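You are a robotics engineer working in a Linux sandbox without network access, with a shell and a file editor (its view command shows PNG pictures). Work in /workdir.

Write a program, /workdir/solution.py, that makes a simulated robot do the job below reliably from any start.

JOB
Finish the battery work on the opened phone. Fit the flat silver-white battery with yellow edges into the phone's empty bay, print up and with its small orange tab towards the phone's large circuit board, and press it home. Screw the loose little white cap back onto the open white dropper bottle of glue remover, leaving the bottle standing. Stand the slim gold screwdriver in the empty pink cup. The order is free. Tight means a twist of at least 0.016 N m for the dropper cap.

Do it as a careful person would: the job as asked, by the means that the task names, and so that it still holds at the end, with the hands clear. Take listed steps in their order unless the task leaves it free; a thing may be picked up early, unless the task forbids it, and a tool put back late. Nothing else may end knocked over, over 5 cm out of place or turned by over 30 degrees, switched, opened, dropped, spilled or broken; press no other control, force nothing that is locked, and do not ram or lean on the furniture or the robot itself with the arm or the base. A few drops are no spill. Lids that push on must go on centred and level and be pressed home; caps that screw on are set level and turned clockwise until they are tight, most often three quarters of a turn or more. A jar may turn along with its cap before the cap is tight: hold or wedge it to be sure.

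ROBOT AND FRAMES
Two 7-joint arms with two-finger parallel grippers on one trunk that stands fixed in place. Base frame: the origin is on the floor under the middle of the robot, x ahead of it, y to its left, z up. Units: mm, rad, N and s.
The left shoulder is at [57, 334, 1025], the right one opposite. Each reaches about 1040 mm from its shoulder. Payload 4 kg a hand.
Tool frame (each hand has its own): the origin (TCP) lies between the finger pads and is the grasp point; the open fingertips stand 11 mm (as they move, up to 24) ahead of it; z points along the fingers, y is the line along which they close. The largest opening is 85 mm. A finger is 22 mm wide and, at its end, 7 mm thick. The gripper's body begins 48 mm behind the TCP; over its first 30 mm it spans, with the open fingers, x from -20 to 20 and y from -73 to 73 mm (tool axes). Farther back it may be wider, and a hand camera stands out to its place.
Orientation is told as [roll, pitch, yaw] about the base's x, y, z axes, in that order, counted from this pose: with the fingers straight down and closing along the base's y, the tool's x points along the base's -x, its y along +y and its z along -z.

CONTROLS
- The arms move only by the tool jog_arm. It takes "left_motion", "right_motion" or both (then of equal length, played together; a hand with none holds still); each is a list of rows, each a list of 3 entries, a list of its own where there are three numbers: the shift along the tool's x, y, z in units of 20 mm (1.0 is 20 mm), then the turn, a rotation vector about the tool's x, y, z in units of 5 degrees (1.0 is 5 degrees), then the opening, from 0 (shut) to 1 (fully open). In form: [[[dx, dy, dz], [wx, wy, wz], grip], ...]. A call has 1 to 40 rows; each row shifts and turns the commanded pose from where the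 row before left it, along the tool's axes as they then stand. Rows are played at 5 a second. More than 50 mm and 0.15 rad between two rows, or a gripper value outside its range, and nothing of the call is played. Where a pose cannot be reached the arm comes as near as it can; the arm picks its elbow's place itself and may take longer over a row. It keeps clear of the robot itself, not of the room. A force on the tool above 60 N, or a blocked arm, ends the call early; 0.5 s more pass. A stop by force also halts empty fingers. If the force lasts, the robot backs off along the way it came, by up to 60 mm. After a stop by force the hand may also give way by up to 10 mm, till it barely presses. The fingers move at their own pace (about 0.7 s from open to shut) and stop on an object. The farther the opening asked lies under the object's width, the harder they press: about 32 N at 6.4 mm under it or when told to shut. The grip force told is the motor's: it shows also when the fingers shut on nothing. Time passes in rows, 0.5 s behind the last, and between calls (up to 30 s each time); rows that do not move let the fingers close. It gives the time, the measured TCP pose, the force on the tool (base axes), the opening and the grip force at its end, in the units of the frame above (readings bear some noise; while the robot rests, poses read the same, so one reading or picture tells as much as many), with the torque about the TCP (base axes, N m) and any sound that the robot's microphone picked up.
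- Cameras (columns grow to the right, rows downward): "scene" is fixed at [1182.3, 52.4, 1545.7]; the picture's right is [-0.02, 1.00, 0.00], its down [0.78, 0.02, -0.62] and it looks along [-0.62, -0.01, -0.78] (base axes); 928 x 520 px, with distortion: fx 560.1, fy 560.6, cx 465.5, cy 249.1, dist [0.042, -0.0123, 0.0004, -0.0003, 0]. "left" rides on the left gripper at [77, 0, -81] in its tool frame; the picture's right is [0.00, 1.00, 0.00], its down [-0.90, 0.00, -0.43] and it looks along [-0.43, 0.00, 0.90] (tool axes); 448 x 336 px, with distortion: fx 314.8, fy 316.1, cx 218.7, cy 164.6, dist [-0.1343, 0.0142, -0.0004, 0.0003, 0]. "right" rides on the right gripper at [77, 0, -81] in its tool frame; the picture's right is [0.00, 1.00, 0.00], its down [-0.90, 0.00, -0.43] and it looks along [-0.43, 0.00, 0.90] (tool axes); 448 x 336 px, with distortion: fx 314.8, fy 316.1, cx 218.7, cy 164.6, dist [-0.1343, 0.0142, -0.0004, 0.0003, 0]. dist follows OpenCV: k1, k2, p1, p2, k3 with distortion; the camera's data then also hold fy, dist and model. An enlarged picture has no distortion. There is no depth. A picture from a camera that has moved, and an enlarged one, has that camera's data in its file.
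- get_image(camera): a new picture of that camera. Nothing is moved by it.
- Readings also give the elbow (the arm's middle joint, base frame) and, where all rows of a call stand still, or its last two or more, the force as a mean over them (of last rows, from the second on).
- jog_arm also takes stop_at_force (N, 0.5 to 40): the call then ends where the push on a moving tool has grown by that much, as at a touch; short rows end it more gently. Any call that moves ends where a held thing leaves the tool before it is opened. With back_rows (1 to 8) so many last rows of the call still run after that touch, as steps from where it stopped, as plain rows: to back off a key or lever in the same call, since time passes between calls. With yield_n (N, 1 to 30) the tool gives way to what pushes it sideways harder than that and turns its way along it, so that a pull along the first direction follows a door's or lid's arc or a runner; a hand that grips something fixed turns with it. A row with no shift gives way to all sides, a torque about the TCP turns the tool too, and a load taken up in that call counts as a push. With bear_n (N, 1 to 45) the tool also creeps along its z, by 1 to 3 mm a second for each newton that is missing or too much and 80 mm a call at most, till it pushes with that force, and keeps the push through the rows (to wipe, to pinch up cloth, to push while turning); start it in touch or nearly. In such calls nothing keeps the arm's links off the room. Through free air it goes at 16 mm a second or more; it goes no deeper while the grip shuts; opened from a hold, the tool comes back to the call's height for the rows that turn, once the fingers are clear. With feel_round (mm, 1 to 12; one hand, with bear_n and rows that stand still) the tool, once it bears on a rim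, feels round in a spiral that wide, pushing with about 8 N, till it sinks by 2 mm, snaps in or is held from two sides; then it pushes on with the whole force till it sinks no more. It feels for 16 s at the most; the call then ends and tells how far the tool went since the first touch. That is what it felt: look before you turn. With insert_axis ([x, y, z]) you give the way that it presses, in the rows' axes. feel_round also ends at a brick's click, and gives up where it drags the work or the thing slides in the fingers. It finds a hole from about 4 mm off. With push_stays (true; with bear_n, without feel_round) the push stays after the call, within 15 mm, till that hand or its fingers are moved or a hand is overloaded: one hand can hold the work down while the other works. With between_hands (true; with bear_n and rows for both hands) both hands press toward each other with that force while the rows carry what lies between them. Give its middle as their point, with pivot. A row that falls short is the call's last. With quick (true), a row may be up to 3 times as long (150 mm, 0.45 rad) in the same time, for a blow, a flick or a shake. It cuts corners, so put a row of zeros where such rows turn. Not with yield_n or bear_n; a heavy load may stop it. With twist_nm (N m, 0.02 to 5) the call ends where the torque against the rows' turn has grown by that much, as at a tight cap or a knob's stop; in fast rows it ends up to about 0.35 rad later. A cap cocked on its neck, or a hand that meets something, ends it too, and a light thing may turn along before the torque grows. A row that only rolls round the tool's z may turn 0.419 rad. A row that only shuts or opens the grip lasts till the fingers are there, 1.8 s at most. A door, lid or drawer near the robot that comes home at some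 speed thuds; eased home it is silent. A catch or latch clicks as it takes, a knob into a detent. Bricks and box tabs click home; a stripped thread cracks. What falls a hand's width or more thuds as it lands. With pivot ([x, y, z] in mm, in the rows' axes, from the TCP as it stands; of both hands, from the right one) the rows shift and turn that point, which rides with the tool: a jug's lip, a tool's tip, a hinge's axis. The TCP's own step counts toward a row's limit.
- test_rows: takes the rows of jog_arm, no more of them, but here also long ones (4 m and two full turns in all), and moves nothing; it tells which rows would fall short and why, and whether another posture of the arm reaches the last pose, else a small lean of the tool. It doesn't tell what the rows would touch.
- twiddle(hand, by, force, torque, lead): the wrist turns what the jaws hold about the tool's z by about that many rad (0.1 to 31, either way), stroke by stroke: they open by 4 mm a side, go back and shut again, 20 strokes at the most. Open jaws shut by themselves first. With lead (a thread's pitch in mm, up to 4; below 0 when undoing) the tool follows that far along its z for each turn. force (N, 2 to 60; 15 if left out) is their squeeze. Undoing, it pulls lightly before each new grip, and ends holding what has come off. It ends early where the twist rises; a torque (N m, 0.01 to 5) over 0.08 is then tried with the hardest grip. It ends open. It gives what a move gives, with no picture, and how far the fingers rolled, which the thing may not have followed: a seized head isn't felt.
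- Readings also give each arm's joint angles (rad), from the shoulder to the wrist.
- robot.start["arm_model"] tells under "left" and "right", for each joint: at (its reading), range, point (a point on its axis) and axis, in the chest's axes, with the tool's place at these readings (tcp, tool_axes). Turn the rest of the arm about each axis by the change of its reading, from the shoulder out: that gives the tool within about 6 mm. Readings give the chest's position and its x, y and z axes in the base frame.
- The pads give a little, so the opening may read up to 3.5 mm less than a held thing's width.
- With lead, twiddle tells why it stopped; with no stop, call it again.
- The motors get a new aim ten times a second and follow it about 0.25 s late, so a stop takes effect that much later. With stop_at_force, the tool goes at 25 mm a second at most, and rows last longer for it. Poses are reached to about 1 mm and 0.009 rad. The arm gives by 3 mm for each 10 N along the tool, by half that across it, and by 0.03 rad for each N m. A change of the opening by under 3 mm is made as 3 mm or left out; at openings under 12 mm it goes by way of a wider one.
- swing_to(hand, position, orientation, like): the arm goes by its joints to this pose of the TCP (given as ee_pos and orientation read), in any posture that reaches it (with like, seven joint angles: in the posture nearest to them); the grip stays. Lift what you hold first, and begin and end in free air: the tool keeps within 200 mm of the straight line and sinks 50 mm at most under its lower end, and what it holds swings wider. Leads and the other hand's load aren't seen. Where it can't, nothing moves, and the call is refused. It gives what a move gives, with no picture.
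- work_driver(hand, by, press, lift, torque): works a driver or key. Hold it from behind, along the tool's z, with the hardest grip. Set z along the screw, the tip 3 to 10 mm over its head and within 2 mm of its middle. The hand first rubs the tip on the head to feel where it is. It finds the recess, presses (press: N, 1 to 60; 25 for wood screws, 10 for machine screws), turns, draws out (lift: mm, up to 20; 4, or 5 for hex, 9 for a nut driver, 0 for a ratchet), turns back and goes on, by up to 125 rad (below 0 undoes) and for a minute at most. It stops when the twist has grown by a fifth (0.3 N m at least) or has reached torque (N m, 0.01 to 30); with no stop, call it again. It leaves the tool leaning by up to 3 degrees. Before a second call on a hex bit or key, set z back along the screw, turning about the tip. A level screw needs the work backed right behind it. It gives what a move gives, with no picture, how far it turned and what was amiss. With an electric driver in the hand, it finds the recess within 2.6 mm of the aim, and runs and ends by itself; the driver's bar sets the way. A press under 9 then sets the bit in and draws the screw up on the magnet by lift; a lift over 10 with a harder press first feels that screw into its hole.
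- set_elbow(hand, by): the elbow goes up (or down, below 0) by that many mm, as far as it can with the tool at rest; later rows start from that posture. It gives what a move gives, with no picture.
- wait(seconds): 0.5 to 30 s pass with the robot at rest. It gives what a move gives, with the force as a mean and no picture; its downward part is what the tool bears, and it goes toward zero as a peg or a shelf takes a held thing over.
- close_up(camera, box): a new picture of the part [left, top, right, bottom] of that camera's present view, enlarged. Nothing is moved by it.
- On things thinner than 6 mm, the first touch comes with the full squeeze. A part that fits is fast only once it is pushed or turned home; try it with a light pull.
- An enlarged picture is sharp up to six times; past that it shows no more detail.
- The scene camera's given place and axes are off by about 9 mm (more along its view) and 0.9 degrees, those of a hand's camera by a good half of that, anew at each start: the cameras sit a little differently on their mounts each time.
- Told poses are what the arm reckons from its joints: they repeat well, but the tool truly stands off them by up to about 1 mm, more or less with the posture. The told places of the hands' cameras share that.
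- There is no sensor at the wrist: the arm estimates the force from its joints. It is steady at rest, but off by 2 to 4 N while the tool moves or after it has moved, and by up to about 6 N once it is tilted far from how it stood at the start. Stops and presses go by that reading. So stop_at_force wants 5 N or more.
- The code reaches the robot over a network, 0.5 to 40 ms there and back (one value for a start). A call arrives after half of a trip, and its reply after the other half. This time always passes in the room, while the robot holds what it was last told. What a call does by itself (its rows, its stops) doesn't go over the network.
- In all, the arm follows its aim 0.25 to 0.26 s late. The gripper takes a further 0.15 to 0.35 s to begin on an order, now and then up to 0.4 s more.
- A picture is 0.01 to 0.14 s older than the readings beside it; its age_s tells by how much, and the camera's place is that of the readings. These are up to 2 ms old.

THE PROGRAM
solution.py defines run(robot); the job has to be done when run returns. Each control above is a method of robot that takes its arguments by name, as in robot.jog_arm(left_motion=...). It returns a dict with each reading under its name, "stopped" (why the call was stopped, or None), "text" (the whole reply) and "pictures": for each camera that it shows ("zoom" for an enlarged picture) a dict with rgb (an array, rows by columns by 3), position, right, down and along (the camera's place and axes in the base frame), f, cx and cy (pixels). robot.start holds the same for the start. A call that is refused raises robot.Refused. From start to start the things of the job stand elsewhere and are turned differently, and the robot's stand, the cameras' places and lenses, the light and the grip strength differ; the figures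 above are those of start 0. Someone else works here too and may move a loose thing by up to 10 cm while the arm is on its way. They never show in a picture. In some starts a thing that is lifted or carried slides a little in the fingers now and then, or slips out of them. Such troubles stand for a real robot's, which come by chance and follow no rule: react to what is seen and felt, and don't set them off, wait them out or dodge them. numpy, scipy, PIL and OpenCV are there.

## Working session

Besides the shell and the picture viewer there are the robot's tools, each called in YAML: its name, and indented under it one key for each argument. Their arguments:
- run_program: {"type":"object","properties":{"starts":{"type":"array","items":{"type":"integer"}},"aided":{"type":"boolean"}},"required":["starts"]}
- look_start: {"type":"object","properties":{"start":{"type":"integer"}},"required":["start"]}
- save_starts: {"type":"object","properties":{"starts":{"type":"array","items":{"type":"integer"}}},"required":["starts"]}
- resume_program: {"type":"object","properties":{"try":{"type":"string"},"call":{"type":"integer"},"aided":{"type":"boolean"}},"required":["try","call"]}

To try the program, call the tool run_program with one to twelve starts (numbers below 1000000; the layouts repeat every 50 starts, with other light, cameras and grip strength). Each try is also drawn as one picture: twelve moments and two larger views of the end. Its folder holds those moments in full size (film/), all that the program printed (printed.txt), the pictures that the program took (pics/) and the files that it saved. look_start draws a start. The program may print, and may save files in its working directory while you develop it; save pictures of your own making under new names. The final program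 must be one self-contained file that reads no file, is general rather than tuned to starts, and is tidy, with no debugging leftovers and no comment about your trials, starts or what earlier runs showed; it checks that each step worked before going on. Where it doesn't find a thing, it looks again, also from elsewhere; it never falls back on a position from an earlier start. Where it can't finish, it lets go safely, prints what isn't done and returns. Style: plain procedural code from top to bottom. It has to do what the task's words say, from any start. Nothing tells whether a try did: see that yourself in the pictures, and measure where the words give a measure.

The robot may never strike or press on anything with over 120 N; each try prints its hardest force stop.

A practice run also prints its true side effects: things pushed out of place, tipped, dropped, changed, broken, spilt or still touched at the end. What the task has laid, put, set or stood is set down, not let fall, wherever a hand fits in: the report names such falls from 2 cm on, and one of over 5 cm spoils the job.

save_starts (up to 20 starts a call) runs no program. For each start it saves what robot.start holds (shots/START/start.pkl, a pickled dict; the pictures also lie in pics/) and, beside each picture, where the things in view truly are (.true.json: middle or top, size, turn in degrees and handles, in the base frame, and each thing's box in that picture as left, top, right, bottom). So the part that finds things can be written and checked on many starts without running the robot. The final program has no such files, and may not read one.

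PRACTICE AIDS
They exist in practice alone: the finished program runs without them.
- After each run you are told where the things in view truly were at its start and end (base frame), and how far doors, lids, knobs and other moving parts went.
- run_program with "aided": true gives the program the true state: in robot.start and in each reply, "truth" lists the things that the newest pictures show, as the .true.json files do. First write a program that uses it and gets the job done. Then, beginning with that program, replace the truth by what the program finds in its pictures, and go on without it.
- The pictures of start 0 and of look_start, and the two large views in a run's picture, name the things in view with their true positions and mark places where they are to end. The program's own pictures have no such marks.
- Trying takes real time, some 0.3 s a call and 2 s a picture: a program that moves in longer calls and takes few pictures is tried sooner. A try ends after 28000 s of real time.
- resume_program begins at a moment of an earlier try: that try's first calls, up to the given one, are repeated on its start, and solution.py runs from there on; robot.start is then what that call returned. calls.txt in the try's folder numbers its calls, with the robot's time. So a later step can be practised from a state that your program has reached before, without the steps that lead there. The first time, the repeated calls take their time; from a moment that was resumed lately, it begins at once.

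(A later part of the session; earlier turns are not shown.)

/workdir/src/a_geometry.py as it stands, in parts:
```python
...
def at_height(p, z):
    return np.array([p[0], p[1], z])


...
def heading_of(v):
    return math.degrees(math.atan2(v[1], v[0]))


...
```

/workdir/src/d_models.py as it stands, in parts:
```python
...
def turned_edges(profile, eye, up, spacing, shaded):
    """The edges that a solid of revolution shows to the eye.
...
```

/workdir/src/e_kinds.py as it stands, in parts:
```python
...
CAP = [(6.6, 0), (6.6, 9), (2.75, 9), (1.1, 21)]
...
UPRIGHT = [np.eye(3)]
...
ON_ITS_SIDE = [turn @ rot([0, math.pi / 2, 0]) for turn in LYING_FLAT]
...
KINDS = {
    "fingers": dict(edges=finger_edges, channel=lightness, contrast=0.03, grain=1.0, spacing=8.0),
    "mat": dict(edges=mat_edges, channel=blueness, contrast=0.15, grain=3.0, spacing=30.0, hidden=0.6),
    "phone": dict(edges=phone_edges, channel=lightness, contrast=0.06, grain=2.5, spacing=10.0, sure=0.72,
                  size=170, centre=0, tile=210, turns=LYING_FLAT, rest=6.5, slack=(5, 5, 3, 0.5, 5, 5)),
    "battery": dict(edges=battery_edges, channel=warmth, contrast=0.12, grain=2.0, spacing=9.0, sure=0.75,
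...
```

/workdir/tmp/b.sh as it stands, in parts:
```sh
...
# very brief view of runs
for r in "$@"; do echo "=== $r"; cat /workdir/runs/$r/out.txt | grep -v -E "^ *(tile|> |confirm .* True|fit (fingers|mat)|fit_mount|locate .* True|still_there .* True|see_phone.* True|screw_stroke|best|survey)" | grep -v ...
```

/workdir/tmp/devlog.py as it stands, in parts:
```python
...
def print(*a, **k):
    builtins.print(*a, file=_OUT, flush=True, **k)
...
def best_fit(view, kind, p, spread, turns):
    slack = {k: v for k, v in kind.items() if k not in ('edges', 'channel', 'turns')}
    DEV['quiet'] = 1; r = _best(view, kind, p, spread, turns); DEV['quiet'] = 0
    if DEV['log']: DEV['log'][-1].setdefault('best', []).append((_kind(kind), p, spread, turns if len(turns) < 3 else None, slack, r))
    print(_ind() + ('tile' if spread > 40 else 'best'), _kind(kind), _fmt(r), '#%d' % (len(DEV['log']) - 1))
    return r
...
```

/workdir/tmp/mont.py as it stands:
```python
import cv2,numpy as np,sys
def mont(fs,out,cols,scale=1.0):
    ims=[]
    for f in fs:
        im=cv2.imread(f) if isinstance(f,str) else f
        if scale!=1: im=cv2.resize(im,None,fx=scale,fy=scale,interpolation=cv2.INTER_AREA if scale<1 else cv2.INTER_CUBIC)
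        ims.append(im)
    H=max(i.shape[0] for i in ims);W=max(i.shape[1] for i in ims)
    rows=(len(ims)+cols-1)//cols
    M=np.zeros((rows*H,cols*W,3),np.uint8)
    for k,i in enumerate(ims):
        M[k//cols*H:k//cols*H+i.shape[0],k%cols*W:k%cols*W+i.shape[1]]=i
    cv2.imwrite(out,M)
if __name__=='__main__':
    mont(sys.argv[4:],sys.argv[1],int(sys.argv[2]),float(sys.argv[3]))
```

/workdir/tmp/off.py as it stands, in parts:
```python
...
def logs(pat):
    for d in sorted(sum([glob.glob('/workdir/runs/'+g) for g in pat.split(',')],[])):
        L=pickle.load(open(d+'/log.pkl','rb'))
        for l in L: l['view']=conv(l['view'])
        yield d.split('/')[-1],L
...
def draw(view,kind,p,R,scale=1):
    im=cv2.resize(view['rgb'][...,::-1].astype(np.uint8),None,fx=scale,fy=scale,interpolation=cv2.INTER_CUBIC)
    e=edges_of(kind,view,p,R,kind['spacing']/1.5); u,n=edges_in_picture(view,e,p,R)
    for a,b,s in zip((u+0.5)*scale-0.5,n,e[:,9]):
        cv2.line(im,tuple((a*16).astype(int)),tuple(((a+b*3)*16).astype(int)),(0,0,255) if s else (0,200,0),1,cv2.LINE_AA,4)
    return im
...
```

run_program:
  starts: [2,3,6,10]
  aided: true

```text
start 2: the program ran to its end; ended at 159 s after 117 calls; force stops 0; side effects: none; picture: runs/030_start2/film.png
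truly, at the start (base frame, mm): opened phone middle [901.0, -87.0, 772.0], turned -99.0 degrees; glue remover bottle middle [944.0, 150.0, 779.0], turned -49.0 degrees; precision screwdriver middle [825.0, -203.0, 767.0], turned 0.0 degrees; cup top [907.0, -193.0, 767.0], turned -115.0 degrees; near clamp screw middle [836.0, 243.0, 772.0], turned to -0.0 degrees (shut -3240.0, open 3240.0); dropper cap middle [840.0, 150.0, 770.0], turned -90.0 degrees
truly, at the end (base frame, mm): opened phone middle [901.0, -87.0, 772.0], turned -99.0 degrees; glue remover bottle middle [944.0, 150.0, 779.0], turned -49.0 degrees; precision screwdriver middle [825.0, -203.0, 767.0], turned 0.0 degrees; tape scrap middle [869.0, 127.0, 760.0], turned -90.0 degrees; near clamp screw middle [836.0, 243.0, 772.0], turned to -0.0 degrees (shut -3240.0, open 3240.0); dropper cap middle [895.0, 174.0, 766.0], turned -137.0 degrees; wire scrap middle [894.0, 95.0, 760.0], turned -90.0 degrees; near holder jaw middle [884.0, 249.0, 776.0], slid to 0.0 (shut -18.0, open 18.0); phone battery middle [867.0, 35.0, 765.0], turned -90.0 degrees; foam scrap middle [947.0, 98.0, 761.0], turned -90.0 degrees; board holder middle [918.0, 265.0, 770.0], turned -83.0 degrees; far holder jaw middle [953.0, 258.0, 776.0], slid to 0.0 (shut -18.0, open 18.0); wire offcut middle [981.0, 158.0, 761.0], turned -90.0 degrees; charging port board middle [832.0, -76.0, 768.0], turned -99.0 degrees; far clamp screw middle [1002.0, 265.0, 772.0], turned to 0.0 degrees (shut -3240.0, open 3240.0); dropper cap middle [1045.0, 113.0, 811.0], turned -90.0 degrees
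truly, parts that move: near clamp screw turns from -3240 (shut) to 3240 (open) degrees: -0 at the start, -0 to -0 on the way, -0 at the end; warm preset key slides from 0 (shut) to 2 (open) mm: -0 at the start, -0 to -0 on the way, -0 at the end; station power switch turns from -12 (shut) to 12 (open) degrees: 12 at the start, 12 to 12 on the way, 12 at the end; air flow dial turns from 0 (shut) to 240 (open) degrees: 120 at the start, 120 to 120 on the way, 120 at the end; near holder jaw slides from -18 (shut) to 18 (open) mm: 0 at the start, 0 to 0 on the way, 0 at the end; far holder jaw slides from -18 (shut) to 18 (open) mm: 0 at the start, 0 to 0 on the way, 0 at the end; pump dish slides from 0 (shut) to 7 (open) mm: -0 at the start, -0 to -0 on the way, -0 at the end; far clamp screw turns from -3240 (shut) to 3240 (open) degrees: 0 at the start, 0 to 0 on the way, 0 at the end

start 3: the program ran to its end; ended at 87 s after 71 calls; force stops 0; side effects: none; picture: runs/030_start3/film.png
truly, at the start (base frame, mm): opened phone middle [901.0, -87.0, 772.0], turned -99.0 degrees; glue remover bottle middle [909.0, 174.0, 779.0], turned 43.0 degrees; precision screwdriver middle [825.0, -203.0, 767.0], turned 0.0 degrees; cup top [875.0, -210.0, 767.0], turned -90.0 degrees; warm preset key middle [820.0, -374.0, 868.0], slid to -0.0 (shut 0.0, open 2.0); temperature up key middle [833.0, -345.0, 868.0], slid to -0.0 (shut 0.0, open 2.0); temperature down key middle [843.0, -323.0, 868.0], slid to -0.0 (shut 0.0, open 2.0); air flow dial middle [833.0, -332.0, 834.0], turned to 120.0 degrees (shut 0.0, open 240.0); station power switch middle [818.0, -373.0, 829.0], turned to 12.0 degrees (shut -12.0, open 12.0); hot air handpiece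 middle [830.0, -439.0, 854.0], turned -108.0 degrees
truly, at the end (base frame, mm): opened phone middle [901.0, -87.0, 772.0], turned -99.0 degrees; glue remover bottle middle [909.0, 174.0, 779.0], turned 43.0 degrees; precision screwdriver middle [825.0, -203.0, 767.0], turned 0.0 degrees; cup top [875.0, -210.0, 767.0], turned -90.0 degrees; phone battery middle [867.0, 35.0, 765.0], turned -90.0 degrees; tape scrap middle [869.0, 127.0, 760.0], turned -90.0 degrees; dropper cap middle [912.0, 78.0, 769.0], turned -80.0 degrees; wire scrap middle [894.0, 95.0, 760.0], turned -90.0 degrees; charging port board middle [832.0, -76.0, 768.0], turned -99.0 degrees; foam scrap middle [947.0, 98.0, 761.0], turned -90.0 degrees; repair mat middle [901.0, -74.0, 761.0], turned -88.0 degrees; sim tray middle [965.0, -21.0, 765.0], turned -104.0 degrees; near clamp screw middle [836.0, 243.0, 772.0], turned to -0.0 degrees (shut -3240.0, open 3240.0); phone back cover middle [962.0, -44.0, 767.0], turned -87.0 degrees; near holder jaw middle [884.0, 249.0, 776.0], slid to 0.0 (shut -18.0, open 18.0); wire offcut middle [981.0, 158.0, 761.0], turned -90.0 degrees
truly, parts that move: warm preset key slides from 0 (shut) to 2 (open) mm: -0 at the start, -0 to -0 on the way, -0 at the end; temperature up key slides from 0 (shut) to 2 (open) mm: -0 at the start, -0 to -0 on the way, -0 at the end; temperature down key slides from 0 (shut) to 2 (open) mm: -0 at the start, -0 to -0 on the way, -0 at the end; air flow dial turns from 0 (shut) to 240 (open) degrees: 120 at the start, 120 to 120 on the way, 120 at the end; station power switch turns from -12 (shut) to 12 (open) degrees: 12 at the start, 12 to 12 on the way, 12 at the end; near clamp screw turns from -3240 (shut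) to 3240 (open) degrees: -0 at the start, -0 to -0 on the way, -0 at the end; near holder jaw slides from -18 (shut) to 18 (open) mm: 0 at the start, 0 to 0 on the way, 0 at the end; far holder jaw slides from -18 (shut) to 18 (open) mm: 0 at the start, 0 to 0 on the way, 0 at the end

start 6: the program ran to its end; ended at 94 s after 78 calls; force stops 0; side effects: none; picture: runs/030_start6/film.png
truly, at the start (base frame, mm): opened phone middle [801.0, -37.0, 772.0], turned -99.0 degrees; glue remover bottle middle [791.0, 182.0, 779.0], turned 77.0 degrees; precision screwdriver middle [725.0, -153.0, 767.0], turned 0.0 degrees; cup top [775.0, -160.0, 767.0], turned -90.0 degrees; warm preset key middle [720.0, -324.0, 868.0], slid to -0.0 (shut 0.0, open 2.0); temperature up key middle [733.0, -295.0, 868.0], slid to -0.0 (shut 0.0, open 2.0); temperature down key middle [743.0, -273.0, 868.0], slid to -0.0 (shut 0.0, open 2.0); hot air handpiece middle [730.0, -389.0, 854.0], turned -108.0 degrees; station power switch middle [718.0, -323.0, 829.0], turned to 12.0 degrees (shut -12.0, open 12.0); air flow dial middle [733.0, -282.0, 834.0], turned to 120.0 degrees (shut 0.0, open 240.0); hot air station middle [788.0, -351.0, 843.0], turned -114.0 degrees; pen cup middle [775.0, -160.0, 793.0], turned -90.0 degrees; earthing lead middle [694.0, -350.0, 701.0]; glue wad middle [781.0, -194.0, 763.0], turned -91.0 degrees; charging port board middle [732.0, -26.0, 768.0], turned -99.0 degrees; steel bracket middle [828.0, -258.0, 760.0], turned -90.0 degrees
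truly, at the end (base frame, mm): opened phone middle [801.0, -37.0, 772.0], turned -99.0 degrees; glue remover bottle middle [791.0, 182.0, 779.0], turned 77.0 degrees; precision screwdriver middle [725.0, -153.0, 767.0], turned 0.0 degrees; dropper cap middle [775.0, 164.0, 766.0], turned -125.0 degrees; tape scrap middle [769.0, 177.0, 760.0], turned -90.0 degrees; phone battery middle [767.0, 85.0, 765.0], turned -90.0 degrees; wire scrap middle [794.0, 145.0, 760.0], turned -90.0 degrees; near clamp screw middle [736.0, 293.0, 772.0], turned to -0.0 degrees (shut -3240.0, open 3240.0); foam scrap middle [847.0, 148.0, 761.0], turned -90.0 degrees; charging port board middle [732.0, -26.0, 768.0], turned -99.0 degrees; near holder jaw middle [784.0, 299.0, 776.0], slid to 0.0 (shut -18.0, open 18.0); repair mat middle [801.0, -24.0, 761.0], turned -88.0 degrees; wire offcut middle [881.0, 208.0, 761.0], turned -90.0 degrees; board holder middle [818.0, 315.0, 770.0], turned -83.0 degrees; sim tray middle [865.0, 29.0, 765.0], turned -104.0 degrees; phone back cover middle [862.0, 6.0, 767.0], turned -87.0 degrees
truly, parts that move: warm preset key slides from 0 (shut) to 2 (open) mm: -0 at the start, -0 to -0 on the way, -0 at the end; temperature up key slides from 0 (shut) to 2 (open) mm: -0 at the start, -0 to -0 on the way, -0 at the end; temperature down key slides from 0 (shut) to 2 (open) mm: -0 at the start, -0 to -0 on the way, -0 at the end; station power switch turns from -12 (shut) to 12 (open) degrees: 12 at the start, 12 to 12 on the way, 12 at the end; air flow dial turns from 0 (shut) to 240 (open) degrees: 120 at the start, 120 to 120 on the way, 120 at the end; near clamp screw turns from -3240 (shut) to 3240 (open) degrees: -0 at the start,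 -0 to -0 on the way, -0 at the end; near holder jaw slides from -18 (shut) to 18 (open) mm: 0 at the start, 0 to 0 on the way, 0 at the end; far holder jaw slides from -18 (shut) to 18 (open) mm: 0 at the start, 0 to 0 on the way, 0 at the end

start 10: the program ran to its end; ended at 108 s after 85 calls; force stops 0; side effects: none; picture: runs/030_start10/film.png
truly, at the start (base frame, mm): opened phone middle [851.0, -87.0, 772.0], turned -99.0 degrees; glue remover bottle middle [890.0, 164.0, 779.0], turned -164.0 degrees; precision screwdriver middle [775.0, -203.0, 767.0], turned 0.0 degrees; cup top [825.0, -210.0, 767.0], turned -90.0 degrees; air flow dial middle [783.0, -332.0, 834.0], turned to 120.0 degrees (shut 0.0, open 240.0); hot air handpiece middle [780.0, -439.0, 854.0], turned -108.0 degrees; charging port board middle [782.0, -76.0, 768.0], turned -99.0 degrees; pen cup middle [825.0, -210.0, 793.0], turned -90.0 degrees; glue wad middle [831.0, -244.0, 763.0], turned -91.0 degrees; volume key middle [858.0, -150.0, 764.0], turned -90.0 degrees; rubber scrap middle [856.0, -246.0, 761.0], turned -90.0 degrees; hot air station middle [838.0, -401.0, 843.0], turned -114.0 degrees; earthing lead middle [744.0, -400.0, 701.0]; repair mat middle [851.0, -74.0, 761.0], turned -88.0 degrees; phone battery middle [817.0, 35.0, 765.0], turned -90.0 degrees; dropper cap middle [790.0, 150.0, 770.0], turned -90.0 degrees
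truly, at the end (base frame, mm): opened phone middle [851.0, -87.0, 772.0], turned -99.0 degrees; glue remover bottle middle [890.0, 164.0, 779.0], turned -164.0 degrees; precision screwdriver middle [775.0, -203.0, 767.0], turned 0.0 degrees; tape scrap middle [819.0, 127.0, 760.0], turned -90.0 degrees; dropper cap middle [847.0, 150.0, 766.0], turned 168.0 degrees; wire scrap middle [844.0, 95.0, 760.0], turned -90.0 degrees; phone battery middle [817.0, 35.0, 765.0], turned -90.0 degrees; near clamp screw middle [786.0, 243.0, 772.0], turned to -0.0 degrees (shut -3240.0, open 3240.0); near holder jaw middle [834.0, 249.0, 776.0], slid to 0.0 (shut -18.0, open 18.0); foam scrap middle [897.0, 98.0, 761.0], turned -90.0 degrees; board holder middle [868.0, 265.0, 770.0], turned -83.0 degrees; wire offcut middle [931.0, 158.0, 761.0], turned -90.0 degrees; far holder jaw middle [903.0, 258.0, 776.0], slid to 0.0 (shut -18.0, open 18.0); charging port board middle [782.0, -76.0, 768.0], turned -99.0 degrees; sim tray middle [915.0, -21.0, 765.0], turned -104.0 degrees; repair mat middle [851.0, -74.0, 761.0], turned -88.0 degrees
truly, parts that move: air flow dial turns from 0 (shut) to 240 (open) degrees: 120 at the start, 120 to 120 on the way, 120 at the end; near clamp screw turns from -3240 (shut) to 3240 (open) degrees: -0 at the start, -0 to -0 on the way, -0 at the end; near holder jaw slides from -18 (shut) to 18 (open) mm: 0 at the start, 0 to 0 on the way, 0 at the end; far holder jaw slides from -18 (shut) to 18 (open) mm: 0 at the start, 0 to 0 on the way, 0 at the end; far clamp screw turns from -3240 (shut) to 3240 (open) degrees: 0 at the start, 0 to 0 on the way, 0 at the end
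```

```bash
cd /workdir && for k in 2 3 6 10; do echo "== $k"; grep -E "DROP|^\{|STOPPED|FAILED|roomiest|still_there.*False|locate .* -> F|Error" runs/030_start$k/out.txt | grep -v "t None" | sed -E "s/ +/ /g; s/\.0([], ])/\1/g; s/'name': 'dropper cap', //; s/'size': [^]]*\], //" | cut -c1-150; done
```

```text
== 2
 MOVE FAILED left ([896.86 -41.77 853.7 ] E[180. -60. -51.2]) at ([894.3 -55.5 851.1] E[179.3 -57.3 -42. ]) [-0.01 1.58 -1.52 0.79 -1.53 -0.53 3.06]
DROP 45 [-49. 1. -9.] {'centre': [895, 151, 770], 'yaw': -44, 'tilt': 0, 'foot_top_z': [760, 781]} 0
DROP 30 [-49. 24. -13.] {'centre': [895, 174, 766], 'yaw': -137, 'tilt': 90, 'foot_top_z': [758, 775]} 0
{'centre': [895, 174, 766], 'yaw': -137, 'tilt': 90, 'foot_top_z': [758, 775]}
== 3
DROP 45 [ 3. -96. -10.] {'centre': [912, 78, 769], 'yaw': -80, 'tilt': 90, 'foot_top_z': [761, 778]} 0
{'centre': [912, 78, 769], 'yaw': -80, 'tilt': 90, 'foot_top_z': [761, 778]}
== 6
DROP 45 [-16. -18. -13.] {'centre': [775, 164, 766], 'yaw': -125, 'tilt': 90, 'foot_top_z': [757, 776]} 0
{'centre': [775, 164, 766], 'yaw': -125, 'tilt': 90, 'foot_top_z': [757, 776]}
== 10
DROP 45 [-43. -14. -13.] {'centre': [847, 150, 766], 'yaw': 168, 'tilt': 90, 'foot_top_z': [757, 776]} 0
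{'centre': [847, 150, 766], 'yaw': 168, 'tilt': 90, 'foot_top_z': [757, 776]}
```

```bash
cd /workdir && cat > tmp/c9.py <<'EOF'
from off import *
LY=dict(KINDS['cap'],edges=lambda eye,up,spacing: turned_edges([(r,z-6) for r,z in CAP],eye,up,spacing,True),turns=ON_ITS_SIDE[::3],slack=(3,3,0.3,8,0.5,0.1))
ims=[]
for name,L in logs('030_*'):
    for l in L[-4:]:
        c=np.array(l['seen']['cap']['centre'],float); c[2]+=0.3
        t=time.time(); sp=10 if l['size']==50 else 63
        p,R,s=best_fit(l['view'],LY,at_height(l['at'],c[2]),sp,LY['turns'])
        t=time.time()-t
        s2=best_fit(l['view'],KINDS['cap'],at_height(l['at'],c[2]-6.6),sp,UPRIGHT)[2]
        print(name,p-c,round(heading_of(R[:,2])),'%.2f upright %.2f  %.1fs'%(s,s2,t))
        ims.append(draw(l['view'],LY,p,R))
mont(ims,'/workdir/tmp/m1.png',4,0.7)
EOF
cd tmp && python c9.py
```

```text
030_start10 [-0.79 -5.34  0.11] 78 0.66 upright 0.23  0.2s
030_start10 [-0.18 -5.32  0.11] 78 0.63 upright 0.18  0.2s
030_start10 [-1.03 -5.44  0.06] 78 0.77 upright 0.12  0.2s
030_start10 [-1.06 -5.43  0.06] 79 0.58 upright 0.39  0.4s
030_start2 [ 3.68 -3.32  0.06] 133 0.71 upright 0.24  0.2s
030_start2 [ 2.87 -3.25 -0.12] 132 0.74 upright 0.20  0.2s
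030_start2 [ 3.21 -3.49  0.  ] 133 0.70 upright 0.19  0.2s
030_start2 [ 3.25 -3.36 -0.01] 134 0.62 upright 0.31  0.4s
030_start3 [-2.11 -0.16  0.26] 11 0.83 upright 0.24  0.1s
030_start3 [-3.29 -1.14  0.19] 10 0.86 upright 0.23  0.2s
030_start3 [-2.14 -1.03  0.21] 10 0.83 upright 0.48  0.2s
030_start3 [-1.9  -1.02  0.09] 11 0.72 upright 0.48  0.3s
030_start6 [-5.09  2.64 -0.08] -35 0.66 upright 0.25  0.1s
030_start6 [-6.94  1.47  0.04] -45 0.34 upright 0.38  0.1s
030_start6 [-4.56  2.53  0.04] -35 0.75 upright 0.20  0.1s
030_start6 [-4.5   3.28  0.02] -31 0.48 upright 0.40  0.3s
```

View /workdir/tmp/m1.png

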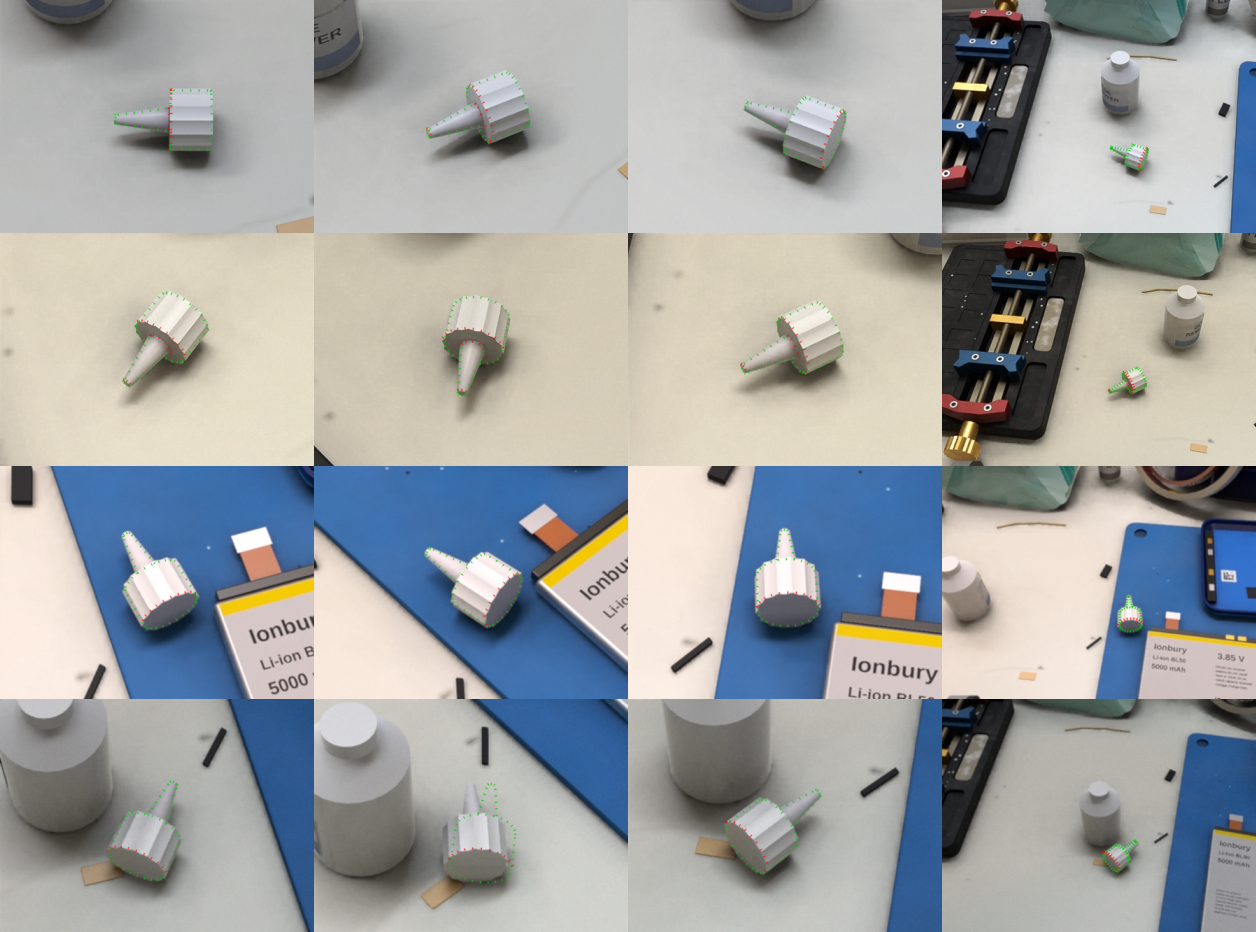

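```bash
cd /workdir; wc -l src/*.py; cat src/a_geometry.py src/b_hand.py
```

```text
   74 src/a_geometry.py
  178 src/b_hand.py
   82 src/c_camera.py
  191 src/d_models.py
   89 src/e_kinds.py
   67 src/f_mount.py
  225 src/g_bench.py
  146 src/h_battery.py
  150 src/i_cap.py
   94 src/j_driver.py
   18 src/k_run.py
 1314 total
"""Fits the battery into the phone, screws the cap onto the dropper bottle and stands the screwdriver in the cup.

Units are mm, N and degrees unless a name says otherwise; places are in the base frame.
"""
import itertools
import math

import cv2
import numpy as np
from scipy.spatial.transform import Rotation


# ---------------------------------------------------------------- geometry

UP = np.array([0.0, 0.0, 1.0])
FINGERS_DOWN = np.diag([-1.0, 1.0, -1.0])


def norm(v):
    return float(np.linalg.norm(v))


def unit(v):
    return np.asarray(v, float) / norm(v)


def flat(v):
    return np.array([v[0], v[1], 0.0])


def at_height(p, z):
    return np.array([p[0], p[1], z])


def rot(rotvec):
    return Rotation.from_rotvec(rotvec).as_matrix()


def rotvec(R):
    return Rotation.from_matrix(R).as_rotvec()


def yawed(degrees):
    return rot([0, 0, math.radians(degrees)])


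def heading_of(v):
    return math.degrees(math.atan2(v[1], v[0]))


def wrapped(degrees):
    return (degrees + 180) % 360 - 180


def angle_between(Ra, Rb):
    return math.degrees(norm(rotvec(Ra.T @ Rb)))


def slope_of(R):
    """How far the z axis of R leans from the vertical."""
    return math.degrees(math.acos(min(1.0, R[2, 2])))


def bettered(errors, x, scale):
    """One Gauss-Newton step towards the least sum of squared errors."""
    now = errors(x)
    slopes = np.array([errors(x + step) - now for step in np.diag(scale * 1e-4)]).T / 1e-4
    return x - scale * np.linalg.lstsq(slopes, now, rcond=None)[0]


def lean(heading, tilt, roll=0.0):
    """Tool axes with the fingers leaning by tilt towards heading; at roll 0 the camera is on top."""
    return yawed(heading) @ rot([0, -math.radians(tilt), 0]) @ np.diag([1.0, -1.0, -1.0]) @ yawed(roll)


# ---------------------------------------------------------------- the hand and the room it needs

FULL_OPENING = 85.0
WRIST_BEHIND_TCP = 309.5
WRIST_REACH = 705.0
SHOULDERS = {"left": np.array([60.0, 330.0, 1025.0]), "right": np.array([60.0, -330.0, 1025.0])}

ARMS = {"reading": None, "heard": "", "opening": {}, "posture": {}, "camera": None, "mount": np.zeros(6)}
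THINGS = {}


def finger_end(opening):
    """How far ahead of the TCP the fingers end; they swing forward as they close."""
    return math.sqrt(57.5 ** 2 - (opening / 2 - 5.5) ** 2) - 33.0


def finger_heel(opening):
    """The edge of the finger ends that is lowest when the hand leans with its camera on top."""
    return np.array([-11.0, 0.0, finger_end(opening)])


def hand_parts(opening):
    """The hand as tapered blocks, each given by its eight corners in the tool frame."""
    end, half = finger_end(opening), opening / 2
    cuts = [(end, 11, half, half + 7), (end - 34, 11, half, half + 8), (end - 46, 14, half, half + 31),
            (end - 57, 20, half / 2, half + 31), (-62, 20, 0, max(61, half + 31)), (-95, 20, 0, 45 + 0.6 * half), (-220, 32, 0, 45)]
    parts = [[[[(x, side * y, z) for x in (-thick, thick)] for y in (inner, outer)] for z, thick, inner, outer in pair]
             for pair in zip(cuts, cuts[1:]) for side in (-1, 1)]
    for xs, side, zs in (((-40, 40), 27, (-90, -135)), ((-45, 45), 27, (-135, -220)), ((45, 95), 24, (-78, -180))):
        parts.append([[[(x, y, z) for x in xs] for y in (-side, side)] for z in zs])
    return np.array(parts, float)


def hand_points(opening):
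    along, across, through = (np.linspace([1, 0], [0, 1], n) for n in (6, 4, 4))
    return np.einsum("ai,bj,ck,nijkd->nabcd", along, across, through, hand_parts(opening)).reshape(-1, 3)


def gap_to(points, block):
    """The least distance from the points to an upright block with rounded sides; below 0 inside it."""
    middle, heading, half_sizes, radius, top = block
    q = np.abs((points - middle) @ yawed(heading))[:, :2] - half_sizes
    beside = np.linalg.norm(np.maximum(q, 0), axis=1) + np.minimum(q.max(1), 0) - radius
    above = points[:, 2] - top
    return np.where((beside > 0) & (above > 0), np.hypot(beside, above), np.maximum(beside, above)).min()


def clearance(points, blocks):
    return min((gap_to(points, block) for block in blocks), default=math.inf)


def reachable(hand, p, R):
    return norm(p - WRIST_BEHIND_TCP * R[:, 2] - SHOULDERS[hand]) < WRIST_REACH


def outward(hand, p):
    """The heading from the shoulder to a place."""
    return heading_of(p - SHOULDERS[hand])


# ---------------------------------------------------------------- moving

def keep(reply):
    ARMS["reading"] = reply
    ARMS["heard"] += str(reply.get("heard") or "")
    return reply


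def tool_pose(hand):
    reading = ARMS["reading"]
    turn = Rotation.from_euler("xyz", reading[hand + "_orientation"]).as_matrix()
    return np.array(reading[hand + "_ee_pos"], float), turn @ FINGERS_DOWN


def tool_point(hand, point):
    p, R = tool_pose(hand)
    return p + R @ point


def in_hand(hand, p, R):
    """A pose told in the tool frame."""
    q, Q = tool_pose(hand)
    return Q.T @ (p - q), Q.T @ R


def carried(hand, held):
    """Where a thing is that has the pose `held` in the tool frame."""
    return tool_point(hand, held[0]), tool_pose(hand)[1] @ held[1]


def carrying_to(p, R, held):
    """The tool's pose that brings the held thing to a pose."""
    return p - R @ held[1].T @ held[0], R @ held[1].T


def width(hand):
    return ARMS["reading"][hand + "_gripper_width"]


def poses_between(start, end, step=25.0, turn=8.0, about=(0.0, 0.0, 0.0)):
    """Poses that turn evenly while the tool point `about` runs along a straight line."""
    (p0, R0), (p1, R1) = start, end
    a, b = p0 + R0 @ about, p1 + R1 @ about
    count = max(1, math.ceil(max(norm(b - a) / step, angle_between(R0, R1) / turn)))
    turns = [(k / count, R0 @ rot(rotvec(R0.T @ R1) * k / count)) for k in range(1, count + 1)]
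    return [(a + (b - a) * share - R @ about, R) for share, R in turns]


def poses_through(corners, **options):
    return [pose for pair in zip(corners, corners[1:]) for pose in poses_between(*pair, **options)]


def follow(robot, hand, poses, rest=2, **options):
    """Plays the way from the present pose through the poses, then rests; False if the arm was stopped.

    Rows are steps, so a push that the arm keeps up against something stays as it is.
    """
    grip = ARMS["opening"].get(hand, FULL_OPENING) / FULL_OPENING
    poses = [tool_pose(hand)] + poses
    poses += poses[-1:] * rest
    rows = [[(R0.T @ (p1 - p0) / 20).tolist(), (np.degrees(rotvec(R0.T @ R1)) / 5).tolist(), grip]
            for (p0, R0), (p1, R1) in zip(poses, poses[1:])]
    return not any(keep(robot.jog_arm(**{hand + "_motion": rows[first:first + 40]}, **options))["stopped"]
                   for first in range(0, len(rows), 40))


def move(robot, hand, p, R, step=25.0, about=(0.0, 0.0, 0.0)):
    """Goes straight to a pose; False if the arm was stopped or does not get there."""
    for _ in range(3):
        if not follow(robot, hand, poses_between(tool_pose(hand), (p, R), step, about=about)):
            return False
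        if norm(tool_pose(hand)[0] - p) < 2.5 and angle_between(tool_pose(hand)[1], R) < 1.2:
            return True
    return False


def settle(robot, hand, p, R, step=8.0, within=0.5):
    """Goes to a pose and trims until the tool reads as being there."""
    arrived = move(robot, hand, p, R, step)
    for _ in range(5):
        q, Q = tool_pose(hand)
        if not arrived or norm(p - q) < within:
            break
        arrived = follow(robot, hand, [(q + 0.6 * (p - q), Q)], rest=1)
    return arrived


def shift(robot, hand, by, step=8.0, rest=2, **options):
    p, R = tool_pose(hand)
    return follow(robot, hand, poses_between((p, R), (p + by, R), step), rest, **options)


def feel(robot, hand, way, gap):
    """Creeps along a way until the tool touches; gives how far beyond the expected gap that is (below 0: sooner)."""
    goal, beyond = tool_pose(hand)[0] + gap * way, -gap
    for _ in range(2):
        shift(robot, hand, (10 - beyond) * way, 0.8, 0, stop_at_force=5.0)
        beyond = (tool_pose(hand)[0] - goal) @ way
        if beyond > -2.0:
            break
    return beyond


def press_way(hand, inward):
    """The way to aim for a press straight down: a little inward, because the arm stretches as it gives."""
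    return -UP - inward * unit(flat(tool_pose(hand)[0] - SHOULDERS[hand]))


def set_fingers(robot, hand, opening):
    ARMS["opening"][hand] = opening
    return follow(robot, hand, [], rest=5)


def holding(hand):
    """Whether something keeps the fingers from closing as far as they were told to."""
    return width(hand) > ARMS["opening"][hand] + 3.0
```

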